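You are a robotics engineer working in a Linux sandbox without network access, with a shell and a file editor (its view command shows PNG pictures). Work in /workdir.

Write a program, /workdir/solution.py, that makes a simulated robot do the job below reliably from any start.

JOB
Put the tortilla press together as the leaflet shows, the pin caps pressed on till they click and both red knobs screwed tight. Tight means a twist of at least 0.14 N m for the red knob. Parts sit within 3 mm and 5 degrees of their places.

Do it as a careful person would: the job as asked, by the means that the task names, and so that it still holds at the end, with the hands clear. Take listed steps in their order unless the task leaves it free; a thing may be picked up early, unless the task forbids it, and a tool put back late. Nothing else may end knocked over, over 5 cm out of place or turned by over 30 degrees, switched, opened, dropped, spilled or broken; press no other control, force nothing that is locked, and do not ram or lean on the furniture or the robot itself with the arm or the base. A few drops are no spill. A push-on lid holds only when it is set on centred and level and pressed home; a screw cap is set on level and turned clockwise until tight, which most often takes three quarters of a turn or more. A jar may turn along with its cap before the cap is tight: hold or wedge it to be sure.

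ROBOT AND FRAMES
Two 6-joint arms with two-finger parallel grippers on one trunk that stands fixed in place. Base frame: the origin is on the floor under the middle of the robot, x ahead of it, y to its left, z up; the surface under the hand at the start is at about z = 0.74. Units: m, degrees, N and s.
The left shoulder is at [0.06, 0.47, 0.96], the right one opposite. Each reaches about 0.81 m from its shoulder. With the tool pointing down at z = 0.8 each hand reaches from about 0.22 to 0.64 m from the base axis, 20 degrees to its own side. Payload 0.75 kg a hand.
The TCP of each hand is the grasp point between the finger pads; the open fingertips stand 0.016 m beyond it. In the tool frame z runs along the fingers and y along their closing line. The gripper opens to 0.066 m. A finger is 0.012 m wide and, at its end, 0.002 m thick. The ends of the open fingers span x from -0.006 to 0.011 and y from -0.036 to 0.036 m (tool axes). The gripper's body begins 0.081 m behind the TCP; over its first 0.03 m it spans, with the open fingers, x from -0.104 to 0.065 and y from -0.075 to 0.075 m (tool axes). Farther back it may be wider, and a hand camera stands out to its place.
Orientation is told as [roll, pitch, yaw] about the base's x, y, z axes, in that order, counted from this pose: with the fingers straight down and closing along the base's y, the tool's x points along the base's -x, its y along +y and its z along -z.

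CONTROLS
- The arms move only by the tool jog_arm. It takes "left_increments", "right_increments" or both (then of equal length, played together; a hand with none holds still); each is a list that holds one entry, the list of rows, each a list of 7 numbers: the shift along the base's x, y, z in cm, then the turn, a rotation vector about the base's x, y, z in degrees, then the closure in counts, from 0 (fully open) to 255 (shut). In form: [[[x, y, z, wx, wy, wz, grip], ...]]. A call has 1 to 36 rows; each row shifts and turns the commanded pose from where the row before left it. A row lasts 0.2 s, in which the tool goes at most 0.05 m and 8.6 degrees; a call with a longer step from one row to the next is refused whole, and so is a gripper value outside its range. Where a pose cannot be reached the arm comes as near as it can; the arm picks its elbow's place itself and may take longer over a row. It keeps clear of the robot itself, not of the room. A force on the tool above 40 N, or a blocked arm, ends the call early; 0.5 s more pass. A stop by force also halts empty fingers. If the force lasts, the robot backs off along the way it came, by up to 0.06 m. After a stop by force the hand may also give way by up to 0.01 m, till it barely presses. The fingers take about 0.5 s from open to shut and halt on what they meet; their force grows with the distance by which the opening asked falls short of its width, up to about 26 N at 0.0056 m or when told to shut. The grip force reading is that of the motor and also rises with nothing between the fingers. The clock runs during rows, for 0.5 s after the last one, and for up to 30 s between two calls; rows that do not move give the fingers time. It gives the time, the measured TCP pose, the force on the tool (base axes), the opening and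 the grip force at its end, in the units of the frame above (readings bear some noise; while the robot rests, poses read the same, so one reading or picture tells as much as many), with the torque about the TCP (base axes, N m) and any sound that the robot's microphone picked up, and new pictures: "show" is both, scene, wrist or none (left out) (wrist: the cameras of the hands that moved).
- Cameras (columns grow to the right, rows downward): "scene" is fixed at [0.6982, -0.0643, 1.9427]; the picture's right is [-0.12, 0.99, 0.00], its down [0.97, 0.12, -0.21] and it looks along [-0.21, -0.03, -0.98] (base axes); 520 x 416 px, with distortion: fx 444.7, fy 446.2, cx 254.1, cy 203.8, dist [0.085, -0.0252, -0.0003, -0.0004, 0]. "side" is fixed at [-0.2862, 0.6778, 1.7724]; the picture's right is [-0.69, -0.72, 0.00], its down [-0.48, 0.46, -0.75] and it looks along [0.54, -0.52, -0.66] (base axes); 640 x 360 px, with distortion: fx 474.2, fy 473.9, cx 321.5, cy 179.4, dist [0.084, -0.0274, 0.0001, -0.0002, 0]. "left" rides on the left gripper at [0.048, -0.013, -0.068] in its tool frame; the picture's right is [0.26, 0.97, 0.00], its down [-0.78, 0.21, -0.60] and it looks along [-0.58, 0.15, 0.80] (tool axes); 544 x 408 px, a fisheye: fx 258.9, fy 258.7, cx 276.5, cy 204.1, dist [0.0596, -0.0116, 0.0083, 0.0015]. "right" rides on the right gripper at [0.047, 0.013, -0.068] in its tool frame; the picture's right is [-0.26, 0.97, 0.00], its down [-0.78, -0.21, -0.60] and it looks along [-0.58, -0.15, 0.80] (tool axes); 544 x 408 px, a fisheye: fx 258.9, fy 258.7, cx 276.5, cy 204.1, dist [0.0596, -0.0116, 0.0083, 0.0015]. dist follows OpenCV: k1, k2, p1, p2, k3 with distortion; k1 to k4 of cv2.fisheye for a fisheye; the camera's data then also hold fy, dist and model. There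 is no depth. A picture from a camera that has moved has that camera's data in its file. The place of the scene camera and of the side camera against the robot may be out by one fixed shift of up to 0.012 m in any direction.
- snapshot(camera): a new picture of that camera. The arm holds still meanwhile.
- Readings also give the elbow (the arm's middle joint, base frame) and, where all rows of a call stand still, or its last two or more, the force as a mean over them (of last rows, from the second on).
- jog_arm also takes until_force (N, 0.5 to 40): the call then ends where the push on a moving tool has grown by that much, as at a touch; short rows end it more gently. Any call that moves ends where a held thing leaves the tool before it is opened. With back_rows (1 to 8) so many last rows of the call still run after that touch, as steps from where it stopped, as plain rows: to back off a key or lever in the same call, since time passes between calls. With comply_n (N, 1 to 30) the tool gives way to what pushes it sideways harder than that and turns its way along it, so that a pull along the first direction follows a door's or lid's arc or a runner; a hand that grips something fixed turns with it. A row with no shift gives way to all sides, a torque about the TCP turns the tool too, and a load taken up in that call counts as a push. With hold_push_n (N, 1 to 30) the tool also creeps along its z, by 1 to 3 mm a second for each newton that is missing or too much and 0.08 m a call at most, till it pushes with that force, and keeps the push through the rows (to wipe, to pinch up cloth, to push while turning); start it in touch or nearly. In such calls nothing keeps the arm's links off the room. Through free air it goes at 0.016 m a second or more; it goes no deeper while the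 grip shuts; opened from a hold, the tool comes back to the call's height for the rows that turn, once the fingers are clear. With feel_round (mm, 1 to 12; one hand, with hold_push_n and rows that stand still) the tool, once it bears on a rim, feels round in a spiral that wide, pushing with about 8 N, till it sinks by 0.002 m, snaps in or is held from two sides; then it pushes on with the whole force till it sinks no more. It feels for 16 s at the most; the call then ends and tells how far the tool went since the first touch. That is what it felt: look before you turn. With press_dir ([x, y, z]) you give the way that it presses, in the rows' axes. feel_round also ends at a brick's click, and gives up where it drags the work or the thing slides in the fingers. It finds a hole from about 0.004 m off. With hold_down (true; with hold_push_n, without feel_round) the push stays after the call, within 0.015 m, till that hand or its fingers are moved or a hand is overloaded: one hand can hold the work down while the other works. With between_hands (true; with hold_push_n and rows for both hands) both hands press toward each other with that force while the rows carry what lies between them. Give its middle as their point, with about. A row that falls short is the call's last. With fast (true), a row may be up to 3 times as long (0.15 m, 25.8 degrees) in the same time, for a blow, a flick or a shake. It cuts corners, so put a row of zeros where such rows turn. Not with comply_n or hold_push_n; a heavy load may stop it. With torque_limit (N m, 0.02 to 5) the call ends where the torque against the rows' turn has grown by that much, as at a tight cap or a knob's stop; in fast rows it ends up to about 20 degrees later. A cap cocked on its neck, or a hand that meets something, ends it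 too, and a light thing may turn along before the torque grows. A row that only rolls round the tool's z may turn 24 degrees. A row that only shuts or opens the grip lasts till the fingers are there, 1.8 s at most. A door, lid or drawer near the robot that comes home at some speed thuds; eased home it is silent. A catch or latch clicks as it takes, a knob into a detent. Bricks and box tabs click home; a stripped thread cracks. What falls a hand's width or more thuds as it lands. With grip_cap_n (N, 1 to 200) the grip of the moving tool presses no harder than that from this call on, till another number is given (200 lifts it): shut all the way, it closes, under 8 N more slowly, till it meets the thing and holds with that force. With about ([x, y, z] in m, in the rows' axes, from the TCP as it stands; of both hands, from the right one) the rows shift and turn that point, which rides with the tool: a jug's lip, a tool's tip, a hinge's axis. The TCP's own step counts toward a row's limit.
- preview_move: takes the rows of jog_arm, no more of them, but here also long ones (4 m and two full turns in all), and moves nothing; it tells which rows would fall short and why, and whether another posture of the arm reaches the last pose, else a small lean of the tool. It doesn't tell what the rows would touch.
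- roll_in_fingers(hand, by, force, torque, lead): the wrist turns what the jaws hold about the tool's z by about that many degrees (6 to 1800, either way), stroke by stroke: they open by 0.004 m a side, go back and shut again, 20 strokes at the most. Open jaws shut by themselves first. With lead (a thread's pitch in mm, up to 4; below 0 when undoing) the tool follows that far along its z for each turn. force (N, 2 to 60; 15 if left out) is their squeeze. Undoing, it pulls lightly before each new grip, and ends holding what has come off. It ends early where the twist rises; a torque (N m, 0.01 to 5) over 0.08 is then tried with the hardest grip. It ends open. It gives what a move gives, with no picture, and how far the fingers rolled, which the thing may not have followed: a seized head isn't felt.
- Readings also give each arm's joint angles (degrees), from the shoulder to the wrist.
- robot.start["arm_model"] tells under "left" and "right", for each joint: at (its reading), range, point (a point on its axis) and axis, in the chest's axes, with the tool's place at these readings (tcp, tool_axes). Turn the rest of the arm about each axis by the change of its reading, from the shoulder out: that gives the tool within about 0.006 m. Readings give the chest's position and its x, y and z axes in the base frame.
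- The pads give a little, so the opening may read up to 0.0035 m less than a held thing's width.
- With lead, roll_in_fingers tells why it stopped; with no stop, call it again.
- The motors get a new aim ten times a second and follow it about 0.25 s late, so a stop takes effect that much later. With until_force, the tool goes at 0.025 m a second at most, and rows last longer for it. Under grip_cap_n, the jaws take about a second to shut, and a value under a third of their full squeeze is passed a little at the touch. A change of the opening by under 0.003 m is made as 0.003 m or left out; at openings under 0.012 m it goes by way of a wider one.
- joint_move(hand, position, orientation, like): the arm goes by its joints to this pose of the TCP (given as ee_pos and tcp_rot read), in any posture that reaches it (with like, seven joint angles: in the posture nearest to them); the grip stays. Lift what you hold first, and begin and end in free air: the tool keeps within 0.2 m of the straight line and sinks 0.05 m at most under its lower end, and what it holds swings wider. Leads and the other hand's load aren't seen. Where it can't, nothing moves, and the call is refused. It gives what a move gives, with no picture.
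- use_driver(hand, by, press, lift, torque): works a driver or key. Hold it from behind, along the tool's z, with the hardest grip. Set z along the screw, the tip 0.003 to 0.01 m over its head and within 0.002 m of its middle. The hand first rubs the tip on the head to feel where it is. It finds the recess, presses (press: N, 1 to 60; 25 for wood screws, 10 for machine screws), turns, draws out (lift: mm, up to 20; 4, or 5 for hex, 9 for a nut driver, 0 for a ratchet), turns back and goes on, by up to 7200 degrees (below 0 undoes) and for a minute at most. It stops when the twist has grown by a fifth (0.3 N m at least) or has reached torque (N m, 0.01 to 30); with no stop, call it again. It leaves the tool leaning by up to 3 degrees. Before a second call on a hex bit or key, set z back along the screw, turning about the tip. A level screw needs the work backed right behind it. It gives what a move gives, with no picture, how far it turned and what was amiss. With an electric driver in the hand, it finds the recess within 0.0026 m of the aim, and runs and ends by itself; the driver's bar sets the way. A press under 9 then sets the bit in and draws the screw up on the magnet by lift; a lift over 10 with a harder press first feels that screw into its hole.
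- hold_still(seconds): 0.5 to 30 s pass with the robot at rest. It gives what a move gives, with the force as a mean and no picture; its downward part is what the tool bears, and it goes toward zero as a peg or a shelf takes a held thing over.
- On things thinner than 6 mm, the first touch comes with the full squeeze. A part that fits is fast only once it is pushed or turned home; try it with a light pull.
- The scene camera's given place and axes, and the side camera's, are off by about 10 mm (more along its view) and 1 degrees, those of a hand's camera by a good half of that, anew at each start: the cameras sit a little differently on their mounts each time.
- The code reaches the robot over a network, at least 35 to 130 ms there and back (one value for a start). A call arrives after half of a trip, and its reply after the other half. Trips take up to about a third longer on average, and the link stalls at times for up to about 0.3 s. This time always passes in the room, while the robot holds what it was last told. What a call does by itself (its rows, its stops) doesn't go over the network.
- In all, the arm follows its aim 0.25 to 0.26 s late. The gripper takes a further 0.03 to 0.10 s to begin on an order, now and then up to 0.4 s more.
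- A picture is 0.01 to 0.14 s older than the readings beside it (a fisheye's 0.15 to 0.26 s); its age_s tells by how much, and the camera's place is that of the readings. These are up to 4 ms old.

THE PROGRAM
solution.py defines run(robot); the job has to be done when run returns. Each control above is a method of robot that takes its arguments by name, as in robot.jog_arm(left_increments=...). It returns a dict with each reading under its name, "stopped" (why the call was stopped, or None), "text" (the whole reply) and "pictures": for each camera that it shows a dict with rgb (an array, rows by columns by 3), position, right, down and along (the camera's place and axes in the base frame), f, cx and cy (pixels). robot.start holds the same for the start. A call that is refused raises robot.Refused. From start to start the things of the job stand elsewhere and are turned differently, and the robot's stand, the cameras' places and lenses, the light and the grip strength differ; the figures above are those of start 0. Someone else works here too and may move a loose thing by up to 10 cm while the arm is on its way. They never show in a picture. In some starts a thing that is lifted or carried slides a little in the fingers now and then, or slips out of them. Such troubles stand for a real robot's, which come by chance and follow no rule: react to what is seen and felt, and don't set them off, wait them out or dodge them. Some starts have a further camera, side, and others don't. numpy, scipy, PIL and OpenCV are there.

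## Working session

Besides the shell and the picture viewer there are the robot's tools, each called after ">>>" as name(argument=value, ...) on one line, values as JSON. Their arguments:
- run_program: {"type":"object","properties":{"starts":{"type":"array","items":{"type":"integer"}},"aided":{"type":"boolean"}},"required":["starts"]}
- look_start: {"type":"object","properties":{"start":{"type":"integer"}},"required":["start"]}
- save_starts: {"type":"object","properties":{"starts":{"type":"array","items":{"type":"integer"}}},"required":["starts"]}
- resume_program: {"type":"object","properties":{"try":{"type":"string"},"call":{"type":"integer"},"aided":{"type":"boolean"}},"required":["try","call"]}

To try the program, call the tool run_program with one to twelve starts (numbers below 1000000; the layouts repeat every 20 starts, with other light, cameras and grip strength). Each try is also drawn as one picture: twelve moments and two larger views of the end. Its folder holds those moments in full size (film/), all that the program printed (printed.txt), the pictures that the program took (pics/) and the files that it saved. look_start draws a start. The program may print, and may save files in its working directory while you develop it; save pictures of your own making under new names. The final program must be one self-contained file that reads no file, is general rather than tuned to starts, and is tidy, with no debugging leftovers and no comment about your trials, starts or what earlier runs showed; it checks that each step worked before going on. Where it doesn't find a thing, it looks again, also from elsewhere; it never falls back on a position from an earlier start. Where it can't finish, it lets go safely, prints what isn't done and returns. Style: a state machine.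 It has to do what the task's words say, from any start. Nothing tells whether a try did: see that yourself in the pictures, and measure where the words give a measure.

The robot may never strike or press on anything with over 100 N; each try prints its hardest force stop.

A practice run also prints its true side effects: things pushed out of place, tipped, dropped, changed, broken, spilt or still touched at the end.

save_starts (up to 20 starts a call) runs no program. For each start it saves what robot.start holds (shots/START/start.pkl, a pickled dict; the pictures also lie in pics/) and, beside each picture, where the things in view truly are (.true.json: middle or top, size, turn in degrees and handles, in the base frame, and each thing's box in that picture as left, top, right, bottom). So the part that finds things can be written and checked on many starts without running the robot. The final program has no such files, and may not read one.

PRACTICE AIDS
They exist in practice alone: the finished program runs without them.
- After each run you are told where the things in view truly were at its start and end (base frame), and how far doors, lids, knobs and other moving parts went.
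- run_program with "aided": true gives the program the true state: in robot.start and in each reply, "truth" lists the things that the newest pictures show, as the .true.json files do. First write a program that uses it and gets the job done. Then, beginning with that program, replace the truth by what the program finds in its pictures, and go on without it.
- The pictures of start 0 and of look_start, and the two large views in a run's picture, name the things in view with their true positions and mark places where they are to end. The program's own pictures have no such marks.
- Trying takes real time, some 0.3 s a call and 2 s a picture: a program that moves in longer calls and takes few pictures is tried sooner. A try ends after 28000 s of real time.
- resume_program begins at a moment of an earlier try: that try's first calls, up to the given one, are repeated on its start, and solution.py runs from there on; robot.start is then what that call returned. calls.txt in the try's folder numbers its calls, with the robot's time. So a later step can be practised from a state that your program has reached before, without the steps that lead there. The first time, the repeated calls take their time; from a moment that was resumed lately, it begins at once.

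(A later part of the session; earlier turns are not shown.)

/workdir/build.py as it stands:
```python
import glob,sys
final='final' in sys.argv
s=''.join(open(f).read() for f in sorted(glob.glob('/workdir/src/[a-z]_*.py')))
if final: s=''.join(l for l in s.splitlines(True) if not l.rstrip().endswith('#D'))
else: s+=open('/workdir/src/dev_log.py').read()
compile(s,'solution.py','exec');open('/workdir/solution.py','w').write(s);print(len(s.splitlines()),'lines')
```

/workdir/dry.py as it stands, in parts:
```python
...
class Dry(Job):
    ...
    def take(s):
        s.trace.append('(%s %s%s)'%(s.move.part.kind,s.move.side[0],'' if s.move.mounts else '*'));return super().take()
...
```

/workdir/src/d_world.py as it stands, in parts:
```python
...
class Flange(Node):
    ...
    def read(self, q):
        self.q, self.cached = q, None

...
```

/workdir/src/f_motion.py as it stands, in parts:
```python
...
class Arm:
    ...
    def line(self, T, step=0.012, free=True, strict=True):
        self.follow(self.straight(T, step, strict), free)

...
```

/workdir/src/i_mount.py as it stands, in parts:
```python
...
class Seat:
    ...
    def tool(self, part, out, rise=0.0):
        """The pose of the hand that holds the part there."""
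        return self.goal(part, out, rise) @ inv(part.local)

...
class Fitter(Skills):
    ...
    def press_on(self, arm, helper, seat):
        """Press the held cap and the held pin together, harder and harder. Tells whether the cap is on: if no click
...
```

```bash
            T, lead = seat.tool(part, max(out - step, until - 0.0005), rise + lift), apply(part.local, seat.lead)
            if out - step > free_till:
                arm.line(T, 0.004)
            else:
                arm.push(T, seat.inward() * force, lead)
                lift = np.clip(lift + 0.6 * (rise - seat.offset(part, seat.lead)[2]), -0.0012, 0.0012)
                self.world.loosen(self.base, sigmas((0.7, 0.7, 0), (0, 0, 0.2)))
            self.check_hold(arm)
            self.look(*cameras)
            note("feed %.1f" % force, dev_pose(seat, part), self.base.pose()[:2, 3] * 1000)  #D
            if out - seat.out(part) < 0.35 * min(step, out - until + 0.002):
                force, free_till, stalls = force + 0.5, np.inf, stalls + (seat.out(part) < until + 0.002)

''')
cut(f,'    def fit_upright(','    def over_stud(','''    def touch_down(self, arm, seat):
        """Stand the held upright on the table before its slot: that tells its height better than the pictures do."""
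        part, T, heights = arm.held, seat.tool(arm.held, seat.mouth, -0.002), []
        for force in (2.5, 3.5, 4.5):
            arm.push(T, -Z * force)
            heights.append(arm.pose()[2, 3])
            note("touch", force, dev_pose(seat, part))  #D
            if len(heights) > 1 and heights[-2] - heights[-1] < 0.0003:
                break
        self.world.stands_level(part, self.base)
        arm.push(seat.tool(part, seat.mouth, 0.0008), np.zeros(3))

    def fit_upright(self, arm, seat):
        part = arm.held
        self.line_up(arm, seat, [arm.side], rise=0.003)
        if seat.part is not part:
            self.touch_down(arm, seat)
        self.feed(arm, seat, [arm.side], 0.0, (0.8, 2.9), 0.004, 0.0008)
        self.leave(arm, seat, 0.7)
        return seat.out(part) < 0.0015

    def pass_gate(self, arm, seat, cameras):
        """Lower the held bar's end between the tops of its uprights. If it lands on one, it tips in the fingers."""
        part = arm.held
        for _ in range(4):
            arm.line(seat.tool(part, seat.mouth - 0.009), 0.004, free=False)
            self.world.loosen(part, self.in_fingers(part, part.local, (0.2, 0.1, 0.2), (0.1, 1.5, 0.1)))
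            self.look(*cameras)
            note("gate", dev_pose(seat, part))  #D
            if seat.offset(part, seat.lead)[2] < seat.mouth - 0.0065:
                return
            arm.line(seat.tool(part, seat.mouth + 0.002), 0.004, free=False)
            self.align(arm, lambda: seat.goal(part, seat.mouth), cameras, [part], 0.0007, seat.lead, Z)
        raise Trouble(f"the {seat.name} doesn't go between its uprights")

    def fit_bar(self, arm, seat):
        """The plate or the lever: lowered between two uprights so that its hole lines up with theirs."""
        part, cameras = arm.held, self.post_watcher(arm, seat)
        self.line_up(arm, seat, cameras, tolerance=0.0007)
        if seat.part is not part:
            self.pass_gate(arm, seat, cameras)
            arm.line(seat.tool(part, 0.015), 0.004, free=False)
            self.look(*cameras)
            note("lower", dev_pose(seat, part))  #D
        self.align(arm, lambda: seat.goal(part, 0.004), cameras, [part], 0.0009, seat.lead, Z)
        if seat.offset(part, seat.lead)[2] > 0.009 or angle(seat.goal(part, 0.0), part.pose()) > 3:
            raise Trouble(f"the {seat.name} is caught on its way down")
        self.set_down(arm, seat, 0.0, 1.5)
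        self.leave(arm, seat)
        self.look(*cameras)
        note("left", part.kind, dev_pose(seat, part))  #D
        return (seat.astray(seat.lead) < 0.0018 and seat.astray(np.zeros(3)) < 0.002
                and seat.offset(part, seat.lead)[2] < 0.0025 and angle(seat.pose(), part.pose()) < 1.5)

    def fit_pin(self, arm, seat):
        pin, cameras = arm.held, self.post_watcher(arm, seat)
        self.line_up(arm, seat, cameras)
        self.feed(arm, seat, cameras, 0.002, (0.5, 4), 0.006, free_till=0.08)
        if seat.out(pin) > seat.stays:
            for joined in seat.needs:
                joined.inspected = False
            raise Trouble(f"the {seat.name} won't go through")
        self.leave(arm, seat, 0.7)
        return seat.out(pin) < 0.008

    def fit_cap(self, arm, seat):
        """The other hand takes the pin by its head, and the hands press toward each other till the cap clicks."""
        cap, helper, (pin_seat,) = arm.held, self.other(arm), seat.needs
        pin = pin_seat.part
        self.grab(helper, pin, *self.planner.hold(pin, [helper.side])[1:])
        self.feed(helper, pin_seat, [helper.side], 0.0008, (0.5, 2), 0.006)
        for _ in range(3):
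            seat.local[0, 3] = pin_seat.local[0, 3] + pin_seat.offset(pin, pin_seat.lead)[0]
            self.line_up(arm, seat, SIDES, tolerance=0.0008)
            if self.press_on(arm, helper, seat):
                for joined in (seat, pin_seat, *pin_seat.needs):
                    joined.done = joined.fast = True
                self.leave(arm, seat)
                self.leave(helper, pin_seat)
                return True
            seat.part = None
            arm.line(seat.tool(cap, seat.depth), 0.005, free=False)
            self.world.loosen(cap, cap.play * 0.25)
        raise Trouble(f"the {seat.name} won't click on")

    def press_on(self, arm, helper, seat):
        """Press the held cap and the held pin together, harder and harder. Tells whether the cap is on: if no click
        was heard, it has to stand a pull."""
        cap, pin, (pin_seat,) = arm.held, helper.held, seat.needs
        axis, bias = seat.inward(), -0.08 * Z - 0.02 * np.sign(seat.local[0, 3]) * self.base.pose()[:3, 0]
        if seat.part is not cap:
            arm.push(seat.tool(cap, 0.009 - pin_seat.out(pin)), axis * 0.3)
        anchor, track = pin_seat.tool(pin, pin_seat.out(pin)), seat.tool(cap, seat.out(cap))

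        def gap():
            return seat.out(cap) + pin_seat.out(pin)

        def press(force, look=False):
            closed = ((arm.pose() - track) - (helper.pose() - anchor))[:3, 3] @ axis
            self.rig.push({arm: (shifted(track, axis * closed), (bias + axis) * force), helper: (anchor, (bias - axis) * force)})
            if look:
                self.world.loosen(self.base, sigmas((2.5, 2.5, 0), (0, 0, 0.8)))
                self.look(*SIDES)
            note("press %.1f" % force, dev_pose(seat, cap), dev_pose(pin_seat, pin), self.base.pose()[:2, 3] * 1000)  #D

        self.rig.heard = ""
        for force in (1.5, 3, 4.5, 6, 7.5, 9, 11, 13, 15, 17, 19, 21, 23):
            press(force, force == 7.5)
            if self.rig.heard or force >= 7.5 and gap() > 0.0065:
                break
        clicked = bool(self.rig.heard)
        for share in (0.65, 0.3, 0.0):
            press(force * share, not share)
        if not clicked and gap() < 0.004:
            press(-4.0)
            clicked = gap() < 0.003
            press(0.0)
        return clicked and gap() < 0.004

    def fit_knob(self, arm, seat):
        knob, cameras = arm.held, self.post_watcher(arm, seat)
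        fresh = seat.part is not knob
        self.line_up(arm, seat, cameras, tolerance=0.0008)
        if fresh:
            for out in (0.007, 0.004):
                self.set_down(arm, seat, out, 1.0)
            self.look(*cameras)
            note("knob", dev_pose(seat, knob))  #D
            if seat.out(knob) > seat.stays:
                raise Trouble(f"the {seat.name} doesn't go over its stud")
        self.world.put(knob, seat.host, self.seated_pose(seat, knob), seat.play, seat.play)
        seat.part, arm.held = knob, None
        seat.fast = seat.fast or self.screw(arm, seat, THREAD_TURNS * 360 * fresh)
        if seat.fast:
            self.put_right(arm, seat, cameras)
        self.let_go(arm, 0.044)
        return seat.fast

    def put_right(self, arm, seat, cameras):
        """Screwing shifts the knob's host and the uprights that it is pinned to: lead them back by the knob."""
        bar, inward = seat.needs[0], seat.needs[0].needs[0].inward()
        arm.relax()
        arm.grip(0.0, most=8)
        for force in (0.5, 1.5, 2.5, 3.5, 4.5):
            for part in self.world.parts:
                if part.parent is self.base:
                    self.world.loosen(part, part.play * 0.3)
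            self.world.loosen(self.base, sigmas((1, 1, 0), (0, 0, 0.3)))
            self.look(*cameras)
            slid = np.mean([upright.out(upright.part) for upright in bar.needs])
            way = -self.base.pose()[:3, :3] @ bar.offset(bar.part, seat.local[:3, 3]) * (1, 1, 0)
            way += inward * np.clip(slid, 0.0003, 0.0015)
            note("put right %.1f" % force, way * 1000, "slid %.1f" % (slid * 1000), dev_pose(bar, bar.part), self.base.pose()[:2, 3] * 1000)  #D
            if norm(way) < 0.0011:
                return
            arm.push(shifted(arm.pose(), way), unit(way) * force)

''')
sub(f,'seat.out(seat.part) + 0.037)','seat.out(seat.part) + 0.035)')

f='j_job.py'
sub(f,'"knob", part, stud, needs=[bar])','"knob", part, stud + 2 * Z, needs=[bar])')
sub(f,'''        self.vanished = [part for part in self.world.parts if part.known and part.doubt >= (2 if part.parent is None else 6)]
''','''        fast = [seat.part for seat in self.seats if seat.fast]
        self.vanished = [p for p in self.world.parts if p.known and p not in fast and p.doubt >= (6 if p.parent else 2)]
''')
sub(f,'return self.start_moving(drag.blockers, aside=True) if drag.blockers else "drag"','return self.set_aside(drag.blockers) if drag.blockers else "drag"')
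cut(f,'    def start_moving(','    def drag(self):','''    def set_aside(self, parts, depth=0):
        return self.start_moving([(part, self.station_for(part), self.seat) for part in parts], True, depth)

    def start_moving(self, options, aside=False, depth=0):
        """Of these (part, station, seat), choose how one part gets nearer to its station, or just out of the way:
        by a carry, else by a drag, else by first moving what is next to it."""
        carries = [(self.planner.carry(part, station, aside=aside), seat) for part, station, seat in options]
        if any(carry for carry, _ in carries):
            self.move, self.seat = min((c for c in carries if c[0]), key=lambda c: c[0].cost)
            return "take"
        for part, station, _ in options * (depth < 2):
            drag = self.planner.haul(part, station) if part.kind in DRAG_GRASPS else None
            if drag and not (drag.blockers and aside):
                return self.start_drag(drag)
            near = [p for p in self.planner.loose_parts() if p is not part and self.planner.gap(p, part.pose()[None], part.shape) < 0.05]
            culprits = [p for p in near if self.planner.carry(part, station, [p], aside)]
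            if culprits or near and self.planner.carry(part, station, near, aside):
                return self.set_aside(culprits or near, depth + 1)
        raise Trouble(f"no hand can get the {options[0][0].kind}")

    def plan(self):
        """Choose the next move toward filling the next seat, or its twin."""
        loose, options = self.planner.loose_parts(), []
        self.planner.reserved = [(ELBOW_ROOM, self.base.pose())]
        for seat in [seat for seat in self.seats if seat.part is None and seat.name == self.seat.name]:
            way = np.array([seat.pose(out) for out in np.linspace(0, seat.depth + 0.02, 4)])
            blockers = [p for p in loose if self.planner.gap(p, way, SHAPES[seat.kind]) < 0.02]
            own = [(part, seat.station(self.world).check([part]), seat) for part in loose if part.kind == seat.kind]
            if all(station.mounting().min() >= NEVER for _, station, _ in own):
                near = sorted(loose, key=lambda p: norm((p.pose() - way[-1])[:2, 3]))[:4]
                blockers += [p for k, p in enumerate(near) if seat.station(self.world).check(near[:k + 1]).mounting().min() < NEVER][:1]
            if blockers:
                return self.set_aside(blockers)
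            options += own
        return self.start_moving(options)

''')
sub(f,'norm(seat.offset(seat.part, seat.lead)) < (0.0022 if seat.needs else 0.0018)','seat.astray(seat.lead) < (0.002 if seat.needs else 0.0017)')
sub(f,'''            worst = max(norm(seat.offset(seat.part, seat.part.shape.bound[:3])) for seat in (bar, *bar.needs))
            knob.done = worst < (0.0022 if self.final_checks < 3 else 0.003)''','''            worst = max(seat.astray(seat.part.shape.bound[:3]) for seat in (bar, *bar.needs))
            knob.done = worst < (0.002 if self.final_checks < 3 else 0.003)''')
sub(f,'if part and arm.width() < arm.grasp.width - 0.008:','if part and arm.width() < arm.least_width:')
sub(f,'''        if self.lies_in(seat, part):
            return self.leave(arm, seat)
''','''        T = part.pose()
        if self.lies_in(seat, part) and (seat.fast or part.kind != "cap"):
            return self.leave(arm, seat)
        if part.kind == "plate" and T[2, 3] < TABLE + 0.015:
            return self.stand(arm, flat(T[0, 3], T[1, 3], heading(T[:3, 0])))
''')
EOF
python3 p2.py && python3 build.py && python3 - <<'EOF'
s=open('/workdir/dry.py').read()
s=s.replace("    def take(s):","    def touch_down(s,arm,seat):pass\n    def take(s):")
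open('/workdir/dry.py','w').write(s)
EOF
export OMP_NUM_THREADS=1; nproc; seq 0 19 | xargs -P $(nproc) -n 1 python3 dry.py 2>&1 | cut -c1-260
```

```text
2769 lines
1
Setback: the plate's cap won't click on.
   TROUBLE plate's cap Trouble: the plate's cap won't click on ['run', 'fit', 'fit_cap']
Setback: the plate's cap won't click on.
   TROUBLE plate's cap Trouble: the plate's cap won't click on ['run', 'fit', 'fit_cap']
Setback: the plate's cap won't click on.
   TROUBLE plate's cap Trouble: the plate's cap won't click on ['run', 'fit', 'fit_cap']
Setback: the plate's cap won't click on.
   TROUBLE plate's cap Trouble: the plate's cap won't click on ['run', 'fit', 'fit_cap']
Setback: the plate's cap won't click on.
   TROUBLE plate's cap Trouble: the plate's cap won't click on ['run', 'fit', 'fit_cap']
Setback: the plate's cap won't click on.
   TROUBLE plate's cap Trouble: the plate's cap won't click on ['run', 'fit', 'fit_cap']
Setback: the plate's cap won't click on.
   TROUBLE plate's cap Trouble: the plate's cap won't click on ['run', 'fit', 'fit_cap']
Setback: the plate's cap won't click on.
   TROUBLE plate's cap Trouble: the plate's cap won't click on ['run', 'fit', 'fit_cap']
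Setback: the plate's cap won't click on.
   TROUBLE plate's cap Trouble: the plate's cap won't click on ['run', 'fit', 'fit_cap']
Not done: plate's cap, lever, lever's pin, lever's cap, plate's knob, lever's knob.
0 sim 1912 pics 538 cpu 18 surve (short l*) (DRAG base l) (DRAG base l) (short r) (short l) (tall l) (tall l*) (tall r) (DRAG plate r) (plate r) (pin l) (cap r) recov (cap r) recov (cap r) recov (cap r) recov (cap r) recov (cap r) recov (cap r) recov (cap r) r
Setback: the plate's cap won't click on.
   TROUBLE plate's cap Trouble: the plate's cap won't click on ['run', 'fit', 'fit_cap']
Setback: the plate's cap won't click on.
   TROUBLE plate's cap Trouble: the plate's cap won't click on ['run', 'fit', 'fit_cap']
Setback: the plate's cap won't click on.
   TROUBLE plate's cap Trouble: the plate's cap won't click on ['run', 'fit', 'fit_cap']
Setback: the plate's cap won't click on.
   TROUBLE plate's cap Trouble: the plate's cap won't click on ['run', 'fit', 'fit_cap']
Setback: the plate's cap won't click on.
   TROUBLE plate's cap Trouble: the plate's cap won't click on ['run', 'fit', 'fit_cap']
Setback: the plate's cap won't click on.
   TROUBLE plate's cap Trouble: the plate's cap won't click on ['run', 'fit', 'fit_cap']
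Setback: the plate's cap won't click on.
   TROUBLE plate's cap Trouble: the plate's cap won't click on ['run', 'fit', 'fit_cap']
Setback: the plate's cap won't click on.
   TROUBLE plate's cap Trouble: the plate's cap won't click on ['run', 'fit', 'fit_cap']
Setback: the plate's cap won't click on.
   TROUBLE plate's cap Trouble: the plate's cap won't click on ['run', 'fit', 'fit_cap']
Not done: plate's cap, lever, lever's pin, lever's cap, plate's knob, lever's knob.
1 sim 1889 pics 526 cpu 14 surve (DRAG base r) (short r) (short r*) (short r) (tall l) (tall l*) (tall r) (DRAG plate r) (plate r) (pin l) (cap r) recov (cap r) recov (cap r) recov (cap r) recov (cap r) recov (cap r) recov (cap r) recov (cap r) recov (cap r) r
Setback: the plate's cap won't click on.
   TROUBLE plate's cap Trouble: the plate's cap won't click on ['run', 'fit', 'fit_cap']
Setback: the plate's cap won't click on.
   TROUBLE plate's cap Trouble: the plate's cap won't click on ['run', 'fit', 'fit_cap']
Setback: the plate's cap won't click on.
   TROUBLE plate's cap Trouble: the plate's cap won't click on ['run', 'fit', 'fit_cap']
Setback: the plate's cap won't click on.
   TROUBLE plate's cap Trouble: the plate's cap won't click on ['run', 'fit', 'fit_cap']
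Setback: the plate's cap won't click on.
   TROUBLE plate's cap Trouble: the plate's cap won't click on ['run', 'fit', 'fit_cap']
Setback: the plate's cap won't click on.
   TROUBLE plate's cap Trouble: the plate's cap won't click on ['run', 'fit', 'fit_cap']
Setback: the plate's cap won't click on.
   TROUBLE plate's cap Trouble: the plate's cap won't click on ['run', 'fit', 'fit_cap']
Setback: the plate's cap won't click on.
   TROUBLE plate's cap Trouble: the plate's cap won't click on ['run', 'fit', 'fit_cap']
Setback: the plate's cap won't click on.
   TROUBLE plate's cap Trouble: the plate's cap won't click on ['run', 'fit', 'fit_cap']
Not done: plate's cap, lever, lever's pin, lever's cap, plate's knob, lever's knob.
2 sim 1930 pics 534 cpu 17 surve (knob l*) (knob r*) (DRAG base r) (short r) (short r) (tall l*) (tall l) (tall r) (plate r*) (plate r) (pin l) (cap r) recov (cap r) recov (cap r) recov (cap r) recov (cap r) recov (cap r) recov (cap r) recov (cap r) recov (cap
Setback: the plate's cap won't click on.
   TROUBLE plate's cap Trouble: the plate's cap won't click on ['run', 'fit', 'fit_cap']
Setback: the plate's cap won't click on.
   TROUBLE plate's cap Trouble: the plate's cap won't click on ['run', 'fit', 'fit_cap']
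Setback: the plate's cap won't click on.
   TROUBLE plate's cap Trouble: the plate's cap won't click on ['run', 'fit', 'fit_cap']
Setback: the plate's cap won't click on.
   TROUBLE plate's cap Trouble: the plate's cap won't click on ['run', 'fit', 'fit_cap']
Setback: the plate's cap won't click on.
   TROUBLE plate's cap Trouble: the plate's cap won't click on ['run', 'fit', 'fit_cap']
Setback: the plate's cap won't click on.
   TROUBLE plate's cap Trouble: the plate's cap won't click on ['run', 'fit', 'fit_cap']
Setback: the plate's cap won't click on.
   TROUBLE plate's cap Trouble: the plate's cap won't click on ['run', 'fit', 'fit_cap']
Setback: the plate's cap won't click on.
   TROUBLE plate's cap Trouble: the plate's cap won't click on ['run', 'fit', 'fit_cap']
Setback: the plate's cap won't click on.
   TROUBLE plate's cap Trouble: the plate's cap won't click on ['run', 'fit', 'fit_cap']
Not done: plate's cap, lever, lever's pin, lever's cap, plate's knob, lever's knob.
3 sim 2005 pics 550 cpu 19 surve (short r*) (tall l*) (tall l*) (knob l*) (DRAG base r) (short r) (short r) (tall l) (tall l*) (tall r) (plate r) (pin l) (cap r) recov (cap r) recov (cap r) recov (cap r) recov (cap r) recov (cap r) recov (cap r) recov (cap r) 
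Setback: the plate's cap won't click on.
   TROUBLE plate's cap Trouble: the plate's cap won't click on ['run', 'fit', 'fit_cap']
Setback: the plate's cap won't click on.
   TROUBLE plate's cap Trouble: the plate's cap won't click on ['run', 'fit', 'fit_cap']
Setback: the plate's cap won't click on.
   TROUBLE plate's cap Trouble: the plate's cap won't click on ['run', 'fit', 'fit_cap']
Setback: the plate's cap won't click on.
   TROUBLE plate's cap Trouble: the plate's cap won't click on ['run', 'fit', 'fit_cap']
Setback: the plate's cap won't click on.
   TROUBLE plate's cap Trouble: the plate's cap won't click on ['run', 'fit', 'fit_cap']
Setback: the plate's cap won't click on.
   TROUBLE plate's cap Trouble: the plate's cap won't click on ['run', 'fit', 'fit_cap']
Setback: the plate's cap won't click on.
   TROUBLE plate's cap Trouble: the plate's cap won't click on ['run', 'fit', 'fit_cap']
Setback: the plate's cap won't click on.
   TROUBLE plate's cap Trouble: the plate's cap won't click on ['run', 'fit', 'fit_cap']
Setback: the plate's cap won't click on.
   TROUBLE plate's cap Trouble: the plate's cap won't click on ['run', 'fit', 'fit_cap']
Not done: plate's cap, lever, lever's pin, lever's cap, plate's knob, lever's knob.
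4 sim 1910 pics 536 cpu 17 surve (knob l*) (knob l*) (DRAG base r) (short r) (short r) (tall l) (tall l*) (tall r) (plate r) (pin l) (cap r) recov (cap r) recov (cap r) recov (cap r) recov (cap r) recov (cap r) recov (cap r) recov (cap r) recov (cap r) recov
Setback: the plate's cap won't click on.
   TROUBLE plate's cap Trouble: the plate's cap won't click on ['run', 'fit', 'fit_cap']
Setback: the plate's cap won't click on.
   TROUBLE plate's cap Trouble: the plate's cap won't click on ['run', 'fit', 'fit_cap']
Setback: the plate's cap won't click on.
   TROUBLE plate's cap Trouble: the plate's cap won't click on ['run', 'fit', 'fit_cap']
Setback: the plate's cap won't click on.
   TROUBLE plate's cap Trouble: the plate's cap won't click on ['run', 'fit', 'fit_cap']
Setback: the plate's cap won't click on.
   TROUBLE plate's cap Trouble: the plate's cap won't click on ['run', 'fit', 'fit_cap']
Setback: the plate's cap won't click on.
   TROUBLE plate's cap Trouble: the plate's cap won't click on ['run', 'fit', 'fit_cap']
Setback: the plate's cap won't click on.
   TROUBLE plate's cap Trouble: the plate's cap won't click on ['run', 'fit', 'fit_cap']
Setback: the plate's cap won't click on.
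   TROUBLE plate's cap Trouble: the plate's cap won't click on ['run', 'fit', 'fit_cap']
Setback: the plate's cap won't click on.
   TROUBLE plate's cap Trouble: the plate's cap won't click on ['run', 'fit', 'fit_cap']
Not done: plate's cap, lever, lever's pin, lever's cap, plate's knob, lever's knob.
5 sim 1840 pics 526 cpu 13 surve (DRAG base r) (short r) (short r) (tall r) (tall l*) (tall l) (plate r) (pin l) (cap r) recov (cap r) recov (cap r) recov (cap r) recov (cap r) recov (cap r) recov (cap r) recov (cap r) recov (cap r) recov
Setback: the plate's cap won't click on.
   TROUBLE plate's cap Trouble: the plate's cap won't click on ['run', 'fit', 'fit_cap']
Setback: the plate's cap won't click on.
   TROUBLE plate's cap Trouble: the plate's cap won't click on ['run', 'fit', 'fit_cap']
Setback: the plate's cap won't click on.
   TROUBLE plate's cap Trouble: the plate's cap won't click on ['run', 'fit', 'fit_cap']
Setback: the plate's cap won't click on.
   TROUBLE plate's cap Trouble: the plate's cap won't click on ['run', 'fit', 'fit_cap']
Setback: the plate's cap won't click on.
   TROUBLE plate's cap Trouble: the plate's cap won't click on ['run', 'fit', 'fit_cap']
Setback: the plate's cap won't click on.
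   TROUBLE plate's cap Trouble: the plate's cap won't click on ['run', 'fit', 'fit_cap']
Setback: the plate's cap won't click on.
   TROUBLE plate's cap Trouble: the plate's cap won't click on ['run', 'fit', 'fit_cap']
Setback: the plate's cap won't click on.
   TROUBLE plate's cap Trouble: the plate's cap won't click on ['run', 'fit', 'fit_cap']
Setback: the plate's cap won't click on.
   TROUBLE plate's cap Trouble: the plate's cap won't click on ['run', 'fit', 'fit_cap']
Not done: plate's cap, lever, lever's pin, lever's cap, plate's knob, lever's knob.
6 sim 1864 pics 530 cpu 20 surve (DRAG base r) (short r) (short r) (tall l*) (tall l) (tall r*) (tall r) (plate r) (pin l) (cap r) recov (cap r) recov (cap r) recov (cap r) recov (cap r) recov (cap r) recov (cap r) recov (cap r) recov (cap r) recov
Setback: the plate's cap won't click on.
   TROUBLE plate's cap Trouble: the plate's cap won't click on ['run', 'fit', 'fit_cap']
Setback: the plate's cap won't click on.
   TROUBLE plate's cap Trouble: the plate's cap won't click on ['run', 'fit', 'fit_cap']
Setback: the plate's cap won't click on.
   TROUBLE plate's cap Trouble: the plate's cap won't click on ['run', 'fit', 'fit_cap']
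Setback: the plate's cap won't click on.
   TROUBLE plate's cap Trouble: the plate's cap won't click on ['run', 'fit', 'fit_cap']
Setback: the plate's cap won't click on.
   TROUBLE plate's cap Trouble: the plate's cap won't click on ['run', 'fit', 'fit_cap']
Setback: the plate's cap won't click on.
   TROUBLE plate's cap Trouble: the plate's cap won't click on ['run', 'fit', 'fit_cap']
Setback: the plate's cap won't click on.
   TROUBLE plate's cap Trouble: the plate's cap won't click on ['run', 'fit', 'fit_cap']
Setback: the plate's cap won't click on.
   TROUBLE plate's cap Trouble: the plate's cap won't click on ['run', 'fit', 'fit_cap']
Setback: the plate's cap won't click on.
   TROUBLE plate's cap Trouble: the plate's cap won't click on ['run', 'fit', 'fit_cap']
Not done: plate's cap, lever, lever's pin, lever's cap, plate's knob, lever's knob.
7 sim 1880 pics 532 cpu 18 surve (short r*) (tall l*) (DRAG base r) (short r) (short r) (tall l) (tall l*) (tall r) (DRAG plate r) (plate r) (pin l) (cap r) recov (cap r) recov (cap r) recov (cap r) recov (cap r) recov (cap r) recov (cap r) recov (cap r) recov
Setback: the plate's cap won't click on.
   TROUBLE plate's cap Trouble: the plate's cap won't click on ['run', 'fit', 'fit_cap']
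Setback: the plate's cap won't click on.
   TROUBLE plate's cap Trouble: the plate's cap won't click on ['run', 'fit', 'fit_cap']
Setback: the plate's cap won't click on.
   TROUBLE plate's cap Trouble: the plate's cap won't click on ['run', 'fit', 'fit_cap']
Setback: the plate's cap won't click on.
   TROUBLE plate's cap Trouble: the plate's cap won't click on ['run', 'fit', 'fit_cap']
Setback: the plate's cap won't click on.
   TROUBLE plate's cap Trouble: the plate's cap won't click on ['run', 'fit', 'fit_cap']
Setback: the plate's cap won't click on.
   TROUBLE plate's cap Trouble: the plate's cap won't click on ['run', 'fit', 'fit_cap']
Setback: the plate's cap won't click on.
   TROUBLE plate's cap Trouble: the plate's cap won't click on ['run', 'fit', 'fit_cap']
Setback: the plate's cap won't click on.
   TROUBLE plate's cap Trouble: the plate's cap won't click on ['run', 'fit', 'fit_cap']
Setback: the plate's cap won't click on.
   TROUBLE plate's cap Trouble: the plate's cap won't click on ['run', 'fit', 'fit_cap']
Not done: plate's cap, lever, lever's pin, lever's cap, plate's knob, lever's knob.
8 sim 1875 pics 542 cpu 15 surve (short r*) (tall l*) (DRAG base r) (short r) (short r) (tall l) (tall l*) (tall r) (plate r*) (plate r) (pin l) (cap r) recov (cap r) recov (cap r) recov (cap r) recov (cap r) recov (cap r) recov (cap r) recov (cap r) recov (ca
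Setback: the plate's cap won't click on.
   TROUBLE plate's cap Trouble: the plate's cap won't click on ['run', 'fit', 'fit_cap']
Setback: the plate's cap won't click on.
   TROUBLE plate's cap Trouble: the plate's cap won't click on ['run', 'fit', 'fit_cap']
Setback: the plate's cap won't click on.
   TROUBLE plate's cap Trouble: the plate's cap won't click on ['run', 'fit', 'fit_cap']
Setback: the plate's cap won't click on.
   TROUBLE plate's cap Trouble: the plate's cap won't click on ['run', 'fit', 'fit_cap']
Setback: the plate's cap won't click on.
   TROUBLE plate's cap Trouble: the plate's cap won't click on ['run', 'fit', 'fit_cap']
Setback: the plate's cap won't click on.
   TROUBLE plate's cap Trouble: the plate's cap won't click on ['run', 'fit', 'fit_cap']
Setback: the plate's cap won't click on.
   TROUBLE plate's cap Trouble: the plate's cap won't click on ['run', 'fit', 'fit_cap']
Setback: the plate's cap won't click on.
   TROUBLE plate's cap Trouble: the plate's cap won't click on ['run', 'fit', 'fit_cap']
Setback: the plate's cap won't click on.
   TROUBLE plate's cap Trouble: the plate's cap won't click on ['run', 'fit', 'fit_cap']
Not done: plate's cap, lever, lever's pin, lever's cap, plate's knob, lever's knob.
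9 sim 1929 pics 532 cpu 19 surve (short r*) (tall l*) (DRAG base r) (short r) (short r) (tall l) (tall l*) (tall r) (plate r*) (plate r) (pin l) (cap r) recov (cap r) recov (cap r) recov (cap r) recov (cap r) recov (cap r) recov (cap r) recov (cap r) recov (ca
< truncated lines 203-206 >
...e's cap won't click on ['run', 'fit', 'fit_cap']
Setback: the plate's cap won't click on.
   TROUBLE plate's cap Trouble: the plate's cap won't click on ['run', 'fit', 'fit_cap']
Setback: the plate's cap won't click on.
   TROUBLE plate's cap Trouble: the plate's cap won't click on ['run', 'fit', 'fit_cap']
Setback: the plate's cap won't click on.
   TROUBLE plate's cap Trouble: the plate's cap won't click on ['run', 'fit', 'fit_cap']
Setback: the plate's cap won't click on.
   TROUBLE plate's cap Trouble: the plate's cap won't click on ['run', 'fit', 'fit_cap']
Setback: the plate's cap won't click on.
   TROUBLE plate's cap Trouble: the plate's cap won't click on ['run', 'fit', 'fit_cap']
Setback: the plate's cap won't click on.
   TROUBLE plate's cap Trouble: the plate's cap won't click on ['run', 'fit', 'fit_cap']
Setback: the plate's cap won't click on.
   TROUBLE plate's cap Trouble: the plate's cap won't click on ['run', 'fit', 'fit_cap']
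Not done: plate's cap, lever, lever's pin, lever's cap, plate's knob, lever's knob.
10 sim 1892 pics 538 cpu 16 surve (short r*) (tall l*) (DRAG base l) (short r) (short r) (tall l) (tall l*) (tall r) (plate r) (pin l) (cap r) recov (cap r) recov (cap r) recov (cap r) recov (cap r) recov (cap r) recov (cap r) recov (cap r) recov (cap r) recov
Setback: the plate's cap won't click on.
   TROUBLE plate's cap Trouble: the plate's cap won't click on ['run', 'fit', 'fit_cap']
Setback: the plate's cap won't click on.
   TROUBLE plate's cap Trouble: the plate's cap won't click on ['run', 'fit', 'fit_cap']
Setback: the plate's cap won't click on.
   TROUBLE plate's cap Trouble: the plate's cap won't click on ['run', 'fit', 'fit_cap']
Setback: the plate's cap won't click on.
   TROUBLE plate's cap Trouble: the plate's cap won't click on ['run', 'fit', 'fit_cap']
Setback: the plate's cap won't click on.
   TROUBLE plate's cap Trouble: the plate's cap won't click on ['run', 'fit', 'fit_cap']
Setback: the plate's cap won't click on.
   TROUBLE plate's cap Trouble: the plate's cap won't click on ['run', 'fit', 'fit_cap']
Setback: the plate's cap won't click on.
   TROUBLE plate's cap Trouble: the plate's cap won't click on ['run', 'fit', 'fit_cap']
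Setback: the plate's cap won't click on.
   TROUBLE plate's cap Trouble: the plate's cap won't click on ['run', 'fit', 'fit_cap']
Setback: the plate's cap won't click on.
   TROUBLE plate's cap Trouble: the plate's cap won't click on ['run', 'fit', 'fit_cap']
Not done: plate's cap, lever, lever's pin, lever's cap, plate's knob, lever's knob.
11 sim 1876 pics 534 cpu 13 surve (tall l*) (DRAG base r) (short r) (short r) (tall l) (tall l*) (tall r) (DRAG plate r) (plate r) (pin l) (cap r) recov (cap r) recov (cap r) recov (cap r) recov (cap r) recov (cap r) recov (cap r) recov (cap r) recov (cap r) r
Setback: the plate's cap won't click on.
   TROUBLE plate's cap Trouble: the plate's cap won't click on ['run', 'fit', 'fit_cap']
Setback: the plate's cap won't click on.
   TROUBLE plate's cap Trouble: the plate's cap won't click on ['run', 'fit', 'fit_cap']
Setback: the plate's cap won't click on.
   TROUBLE plate's cap Trouble: the plate's cap won't click on ['run', 'fit', 'fit_cap']
Setback: the plate's cap won't click on.
   TROUBLE plate's cap Trouble: the plate's cap won't click on ['run', 'fit', 'fit_cap']
Setback: the plate's cap won't click on.
   TROUBLE plate's cap Trouble: the plate's cap won't click on ['run', 'fit', 'fit_cap']
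Setback: the plate's cap won't click on.
   TROUBLE plate's cap Trouble: the plate's cap won't click on ['run', 'fit', 'fit_cap']
Setback: the plate's cap won't click on.
   TROUBLE plate's cap Trouble: the plate's cap won't click on ['run', 'fit', 'fit_cap']
Setback: the plate's cap won't click on.
   TROUBLE plate's cap Trouble: the plate's cap won't click on ['run', 'fit', 'fit_cap']
Setback: the plate's cap won't click on.
   TROUBLE plate's cap Trouble: the plate's cap won't click on ['run', 'fit', 'fit_cap']
Not done: plate's cap, lever, lever's pin, lever's cap, plate's knob, lever's knob.
12 sim 1811 pics 526 cpu 13 surve (DRAG base r) (short r) (short r) (tall l) (tall l*) (tall r) (plate r) (pin l) (cap r) recov (cap r) recov (cap r) recov (cap r) recov (cap r) recov (cap r) recov (cap r) recov (cap r) recov (cap r) recov
Setback: the plate's cap won't click on.
   TROUBLE plate's cap Trouble: the plate's cap won't click on ['run', 'fit', 'fit_cap']
Setback: the plate's cap won't click on.
   TROUBLE plate's cap Trouble: the plate's cap won't click on ['run', 'fit', 'fit_cap']
Setback: the plate's cap won't click on.
   TROUBLE plate's cap Trouble: the plate's cap won't click on ['run', 'fit', 'fit_cap']
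Setback: the plate's cap won't click on.
   TROUBLE plate's cap Trouble: the plate's cap won't click on ['run', 'fit', 'fit_cap']
Setback: the plate's cap won't click on.
   TROUBLE plate's cap Trouble: the plate's cap won't click on ['run', 'fit', 'fit_cap']
Setback: the plate's cap won't click on.
   TROUBLE plate's cap Trouble: the plate's cap won't click on ['run', 'fit', 'fit_cap']
Setback: the plate's cap won't click on.
   TROUBLE plate's cap Trouble: the plate's cap won't click on ['run', 'fit', 'fit_cap']
Setback: the plate's cap won't click on.
   TROUBLE plate's cap Trouble: the plate's cap won't click on ['run', 'fit', 'fit_cap']
Setback: the plate's cap won't click on.
   TROUBLE plate's cap Trouble: the plate's cap won't click on ['run', 'fit', 'fit_cap']
Not done: plate's cap, lever, lever's pin, lever's cap, plate's knob, lever's knob.
13 sim 1976 pics 554 cpu 17 surve (knob l*) (tall l*) (DRAG base r) (short r) (short r*) (short r) (tall l) (tall l*) (tall r) (cap r*) (DRAG plate r) (plate r) (pin l) (cap r) recov (cap r) recov (cap r) recov (cap r) recov (cap r) recov (cap r) recov (cap r)
Setback: the plate's cap won't click on.
   TROUBLE plate's cap Trouble: the plate's cap won't click on ['run', 'fit', 'fit_cap']
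Setback: the plate's cap won't click on.
   TROUBLE plate's cap Trouble: the plate's cap won't click on ['run', 'fit', 'fit_cap']
Setback: the plate's cap won't click on.
   TROUBLE plate's cap Trouble: the plate's cap won't click on ['run', 'fit', 'fit_cap']
Setback: the plate's cap won't click on.
   TROUBLE plate's cap Trouble: the plate's cap won't click on ['run', 'fit', 'fit_cap']
Setback: the plate's cap won't click on.
   TROUBLE plate's cap Trouble: the plate's cap won't click on ['run', 'fit', 'fit_cap']
Setback: the plate's cap won't click on.
   TROUBLE plate's cap Trouble: the plate's cap won't click on ['run', 'fit', 'fit_cap']
Setback: the plate's cap won't click on.
   TROUBLE plate's cap Trouble: the plate's cap won't click on ['run', 'fit', 'fit_cap']
Setback: the plate's cap won't click on.
   TROUBLE plate's cap Trouble: the plate's cap won't click on ['run', 'fit', 'fit_cap']
Setback: the plate's cap won't click on.
   TROUBLE plate's cap Trouble: the plate's cap won't click on ['run', 'fit', 'fit_cap']
Not done: plate's cap, lever, lever's pin, lever's cap, plate's knob, lever's knob.
14 sim 1888 pics 528 cpu 14 surve (DRAG base r) (short r) (short r) (tall l) (tall l*) (tall r) (DRAG plate r) (plate r) (pin l) (cap r) recov (cap r) recov (cap r) recov (cap r) recov (cap r) recov (cap r) recov (cap r) recov (cap r) recov (cap r) recov
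Setback: the plate's cap won't click on.
   TROUBLE plate's cap Trouble: the plate's cap won't click on ['run', 'fit', 'fit_cap']
Setback: the plate's cap won't click on.
   TROUBLE plate's cap Trouble: the plate's cap won't click on ['run', 'fit', 'fit_cap']
Setback: the plate's cap won't click on.
   TROUBLE plate's cap Trouble: the plate's cap won't click on ['run', 'fit', 'fit_cap']
Setback: the plate's cap won't click on.
   TROUBLE plate's cap Trouble: the plate's cap won't click on ['run', 'fit', 'fit_cap']
Setback: the plate's cap won't click on.
   TROUBLE plate's cap Trouble: the plate's cap won't click on ['run', 'fit', 'fit_cap']
Setback: the plate's cap won't click on.
   TROUBLE plate's cap Trouble: the plate's cap won't click on ['run', 'fit', 'fit_cap']
Setback: the plate's cap won't click on.
   TROUBLE plate's cap Trouble: the plate's cap won't click on ['run', 'fit', 'fit_cap']
Setback: the plate's cap won't click on.
   TROUBLE plate's cap Trouble: the plate's cap won't click on ['run', 'fit', 'fit_cap']
Setback: the plate's cap won't click on.
   TROUBLE plate's cap Trouble: the plate's cap won't click on ['run', 'fit', 'fit_cap']
Not done: plate's cap, lever, lever's pin, lever's cap, plate's knob, lever's knob.
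15 sim 1882 pics 528 cpu 12 surve (DRAG base r) (short r) (short r) (tall l) (tall l*) (tall r) (DRAG plate r) (plate r) (pin l) (cap r) recov (cap r) recov (cap r) recov (cap r) recov (cap r) recov (cap r) recov (cap r) recov (cap r) recov (cap r) recov
Setback: the plate's cap won't click on.
   TROUBLE plate's cap Trouble: the plate's cap won't click on ['run', 'fit', 'fit_cap']
Setback: the plate's cap won't click on.
   TROUBLE plate's cap Trouble: the plate's cap won't click on ['run', 'fit', 'fit_cap']
Setback: the plate's cap won't click on.
   TROUBLE plate's cap Trouble: the plate's cap won't click on ['run', 'fit', 'fit_cap']
Setback: the plate's cap won't click on.
   TROUBLE plate's cap Trouble: the plate's cap won't click on ['run', 'fit', 'fit_cap']
Setback: the plate's cap won't click on.
   TROUBLE plate's cap Trouble: the plate's cap won't click on ['run', 'fit', 'fit_cap']
Setback: the plate's cap won't click on.
   TROUBLE plate's cap Trouble: the plate's cap won't click on ['run', 'fit', 'fit_cap']
Setback: the plate's cap won't click on.
   TROUBLE plate's cap Trouble: the plate's cap won't click on ['run', 'fit', 'fit_cap']
Setback: the plate's cap won't click on.
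   TROUBLE plate's cap Trouble: the plate's cap won't click on ['run', 'fit', 'fit_cap']
Setback: the plate's cap won't click on.
   TROUBLE plate's cap Trouble: the plate's cap won't click on ['run', 'fit', 'fit_cap']
Not done: plate's cap, lever, lever's pin, lever's cap, plate's knob, lever's knob.
16 sim 1912 pics 530 cpu 14 surve (tall l*) (tall l*) (DRAG base r) (short r) (short r) (tall l) (tall l) (plate r) (pin l) (cap r) recov (cap r) recov (cap r) recov (cap r) recov (cap r) recov (cap r) recov (cap r) recov (cap r) recov (cap r) recov
Setback: the plate's cap won't click on.
   TROUBLE plate's cap Trouble: the plate's cap won't click on ['run', 'fit', 'fit_cap']
Setback: the plate's cap won't click on.
   TROUBLE plate's cap Trouble: the plate's cap won't click on ['run', 'fit', 'fit_cap']
Setback: the plate's cap won't click on.
   TROUBLE plate's cap Trouble: the plate's cap won't click on ['run', 'fit', 'fit_cap']
Setback: the plate's cap won't click on.
   TROUBLE plate's cap Trouble: the plate's cap won't click on ['run', 'fit', 'fit_cap']
Setback: the plate's cap won't click on.
   TROUBLE plate's cap Trouble: the plate's cap won't click on ['run', 'fit', 'fit_cap']
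Setback: the plate's cap won't click on.
   TROUBLE plate's cap Trouble: the plate's cap won't click on ['run', 'fit', 'fit_cap']
Setback: the plate's cap won't click on.
   TROUBLE plate's cap Trouble: the plate's cap won't click on ['run', 'fit', 'fit_cap']
Setback: the plate's cap won't click on.
   TROUBLE plate's cap Trouble: the plate's cap won't click on ['run', 'fit', 'fit_cap']
Setback: the plate's cap won't click on.
   TROUBLE plate's cap Trouble: the plate's cap won't click on ['run', 'fit', 'fit_cap']
Not done: plate's cap, lever, lever's pin, lever's cap, plate's knob, lever's knob.
17 sim 1870 pics 536 cpu 17 surve (tall l*) (short r*) (DRAG base r) (short r) (short r) (tall l) (tall r) (DRAG plate r) (plate r) (pin l) (cap r) recov (cap r) recov (cap r) recov (cap r) recov (cap r) recov (cap r) recov (cap r) recov (cap r) recov (cap r) 
Setback: the plate's cap won't click on.
   TROUBLE plate's cap Trouble: the plate's cap won't click on ['run', 'fit', 'fit_cap']
Setback: the plate's cap won't click on.
   TROUBLE plate's cap Trouble: the plate's cap won't click on ['run', 'fit', 'fit_cap']
Setback: the plate's cap won't click on.
   TROUBLE plate's cap Trouble: the plate's cap won't click on ['run', 'fit', 'fit_cap']
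Setback: the plate's cap won't click on.
   TROUBLE plate's cap Trouble: the plate's cap won't click on ['run', 'fit', 'fit_cap']
Setback: the plate's cap won't click on.
   TROUBLE plate's cap Trouble: the plate's cap won't click on ['run', 'fit', 'fit_cap']
Setback: the plate's cap won't click on.
   TROUBLE plate's cap Trouble: the plate's cap won't click on ['run', 'fit', 'fit_cap']
Setback: the plate's cap won't click on.
   TROUBLE plate's cap Trouble: the plate's cap won't click on ['run', 'fit', 'fit_cap']
Setback: the plate's cap won't click on.
   TROUBLE plate's cap Trouble: the plate's cap won't click on ['run', 'fit', 'fit_cap']
Setback: the plate's cap won't click on.
   TROUBLE plate's cap Trouble: the plate's cap won't click on ['run', 'fit', 'fit_cap']
Not done: plate's cap, lever, lever's pin, lever's cap, plate's knob, lever's knob.
18 sim 1892 pics 536 cpu 16 surve (knob l*) (tall l*) (DRAG base r) (short r) (short r) (tall l) (tall l*) (tall r) (plate r) (pin l) (cap r) recov (cap r) recov (cap r) recov (cap r) recov (cap r) recov (cap r) recov (cap r) recov (cap r) recov (cap r) recov
Setback: the plate's cap won't click on.
   TROUBLE plate's cap Trouble: the plate's cap won't click on ['run', 'fit', 'fit_cap']
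Setback: the plate's cap won't click on.
   TROUBLE plate's cap Trouble: the plate's cap won't click on ['run', 'fit', 'fit_cap']
Setback: the plate's cap won't click on.
   TROUBLE plate's cap Trouble: the plate's cap won't click on ['run', 'fit', 'fit_cap']
Setback: the plate's cap won't click on.
   TROUBLE plate's cap Trouble: the plate's cap won't click on ['run', 'fit', 'fit_cap']
Setback: the plate's cap won't click on.
   TROUBLE plate's cap Trouble: the plate's cap won't click on ['run', 'fit', 'fit_cap']
Setback: the plate's cap won't click on.
   TROUBLE plate's cap Trouble: the plate's cap won't click on ['run', 'fit', 'fit_cap']
Setback: the plate's cap won't click on.
   TROUBLE plate's cap Trouble: the plate's cap won't click on ['run', 'fit', 'fit_cap']
Setback: the plate's cap won't click on.
   TROUBLE plate's cap Trouble: the plate's cap won't click on ['run', 'fit', 'fit_cap']
Setback: the plate's cap won't click on.
   TROUBLE plate's cap Trouble: the plate's cap won't click on ['run', 'fit', 'fit_cap']
Not done: plate's cap, lever, lever's pin, lever's cap, plate's knob, lever's knob.
19 sim 1783 pics 524 cpu 11 surve (DRAG base l) (short r) (short l) (tall l) (tall l*) (tall r) (plate r) (pin l) (cap r) recov (cap r) recov (cap r) recov (cap r) recov (cap r) recov (cap r) recov (cap r) recov (cap r) recov (cap r) recov
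```

```bash
cd /workdir; python3 - <<'EOF'
s=open('/workdir/dry.py').read()
s=s.replace("    def take(s):","    def press_on(s,arm,helper,seat):\n        arm.line(seat.tool(arm.held,0.0));return True\n    def take(s):")
open('/workdir/dry.py','w').write(s)
EOF
export OMP_NUM_THREADS=1; python3 dry.py $(seq 0 19) 2>&1 | grep -v "^Setback\|put together" | sed -E 's/\(plate r\) \(pin l\) \(cap r\)/PPC/; s/\(pin l\) \(cap r\)/pc/; s/ surve//; s/pics [0-9]+ //' | uniq | cut -c1-250 | head -40
```

```text
0 sim 1660 cpu 15 (short l*) (DRAG base l) (DRAG base l) (short r) (short l) (tall l) (tall l*) (tall r) (DRAG plate r) PPC (DRAG lever l) (lever l) pc (knob l) (knob r) check
1 sim 1590 cpu 13 (DRAG base r) (short r) (short r*) (short r) (tall l) (tall l*) (tall r) (DRAG plate r) PPC (lever l*) (lever l) pc (knob l*) (knob l) (knob r) check
2 sim 1589 cpu 14 (knob l*) (knob r*) (DRAG base r) (short r) (short r) (tall l*) (tall l) (tall r) (plate r*) PPC (lever l) pc (knob l) (knob l) check
3 sim 1642 cpu 17 (short r*) (tall l*) (tall l*) (knob l*) (DRAG base r) (short r) (short r) (tall l) (tall l*) (tall r) PPC (DRAG lever l) (lever l) pc (knob l) (knob r) check
4 sim 1560 cpu 13 (knob l*) (knob l*) (DRAG base r) (short r) (short r) (tall l) (tall l*) (tall r) PPC (DRAG lever l) (lever l) pc (knob l) (knob l) check
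5 sim 1588 cpu 14 (DRAG base r) (short r) (short r) (tall r) (tall l*) (tall l) PPC (DRAG lever l) (lever l) pc (knob r*) (knob l) (knob r*) (knob r) check
6 sim 1548 cpu 13 (DRAG base r) (short r) (short r) (tall l*) (tall l) (tall r*) (tall r) PPC (lever l) (pin l) (cap r*) (cap r) (knob l) (knob r) check
7 sim 1531 cpu 14 (short r*) (tall l*) (DRAG base r) (short r) (short r) (tall l) (tall l*) (tall r) (DRAG plate r) PPC (lever l) pc (knob l) (knob r) check
8 sim 1570 cpu 13 (short r*) (tall l*) (DRAG base r) (short r) (short r) (tall l) (tall l*) (tall r) (plate r*) PPC (DRAG lever l) (lever l) pc (knob l) (knob r) check
9 sim 1589 cpu 16 (short r*) (tall l*) (DRAG base r) (short r) (short r) (tall l) (tall l*) (tall r) (plate r*) PPC (DRAG lever l) (lever l) pc (knob l) (knob r) check
10 sim 1601 cpu 14 (short r*) (tall l*) (DRAG base l) (short r) (short r) (tall l) (tall l*) (tall r) PPC (DRAG lever l) (lever l) pc (knob l) (knob r) check
11 sim 1526 cpu 13 (tall l*) (DRAG base r) (short r) (short r) (tall l) (tall l*) (tall r) (DRAG plate r) PPC (lever l) pc (knob l) (knob r) check
12 sim 1486 cpu 13 (DRAG base r) (short r) (short r) (tall l) (tall l*) (tall r) PPC (lever l) pc (knob l) (knob r*) (knob r) check
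13 sim 1624 cpu 16 (knob l*) (tall l*) (DRAG base r) (short r) (short r*) (short r) (tall l) (tall l*) (tall r) (cap r*) (DRAG plate r) PPC (lever l) pc (knob l) (knob r) check
14 sim 1542 cpu 12 (DRAG base r) (short r) (short r) (tall l) (tall l*) (tall r) (DRAG plate r) PPC (DRAG lever l) (lever l) pc (knob l) (knob r) check
15 sim 1525 cpu 12 (DRAG base r) (short r) (short r) (tall l) (tall l*) (tall r) (DRAG plate r) PPC (lever l) pc (knob l) (knob r) check
16 sim 1506 cpu 12 (tall l*) (tall l*) (DRAG base r) (short r) (short r) (tall l) (tall l) PPC (lever l) pc (knob l) (knob r) check
17 sim 1558 cpu 14 (tall l*) (short r*) (DRAG base r) (short r) (short r) (tall l) (tall r) (DRAG plate r) PPC (DRAG lever l) (lever l) pc (knob l) (knob r) check
18 sim 1526 cpu 13 (knob l*) (tall l*) (DRAG base r) (short r) (short r) (tall l) (tall l*) (tall r) PPC (lever l) pc (knob l) (knob l) check
19 sim 1435 cpu 10 (DRAG base l) (short r) (short l) (tall l) (tall l*) (tall r) PPC (lever l) pc (knob l) (knob r) check
```

```bash
cd /workdir; cp -r src src_old7; python3 build.py; ls resume.py 2>/dev/null
```

```text
2769 lines
```

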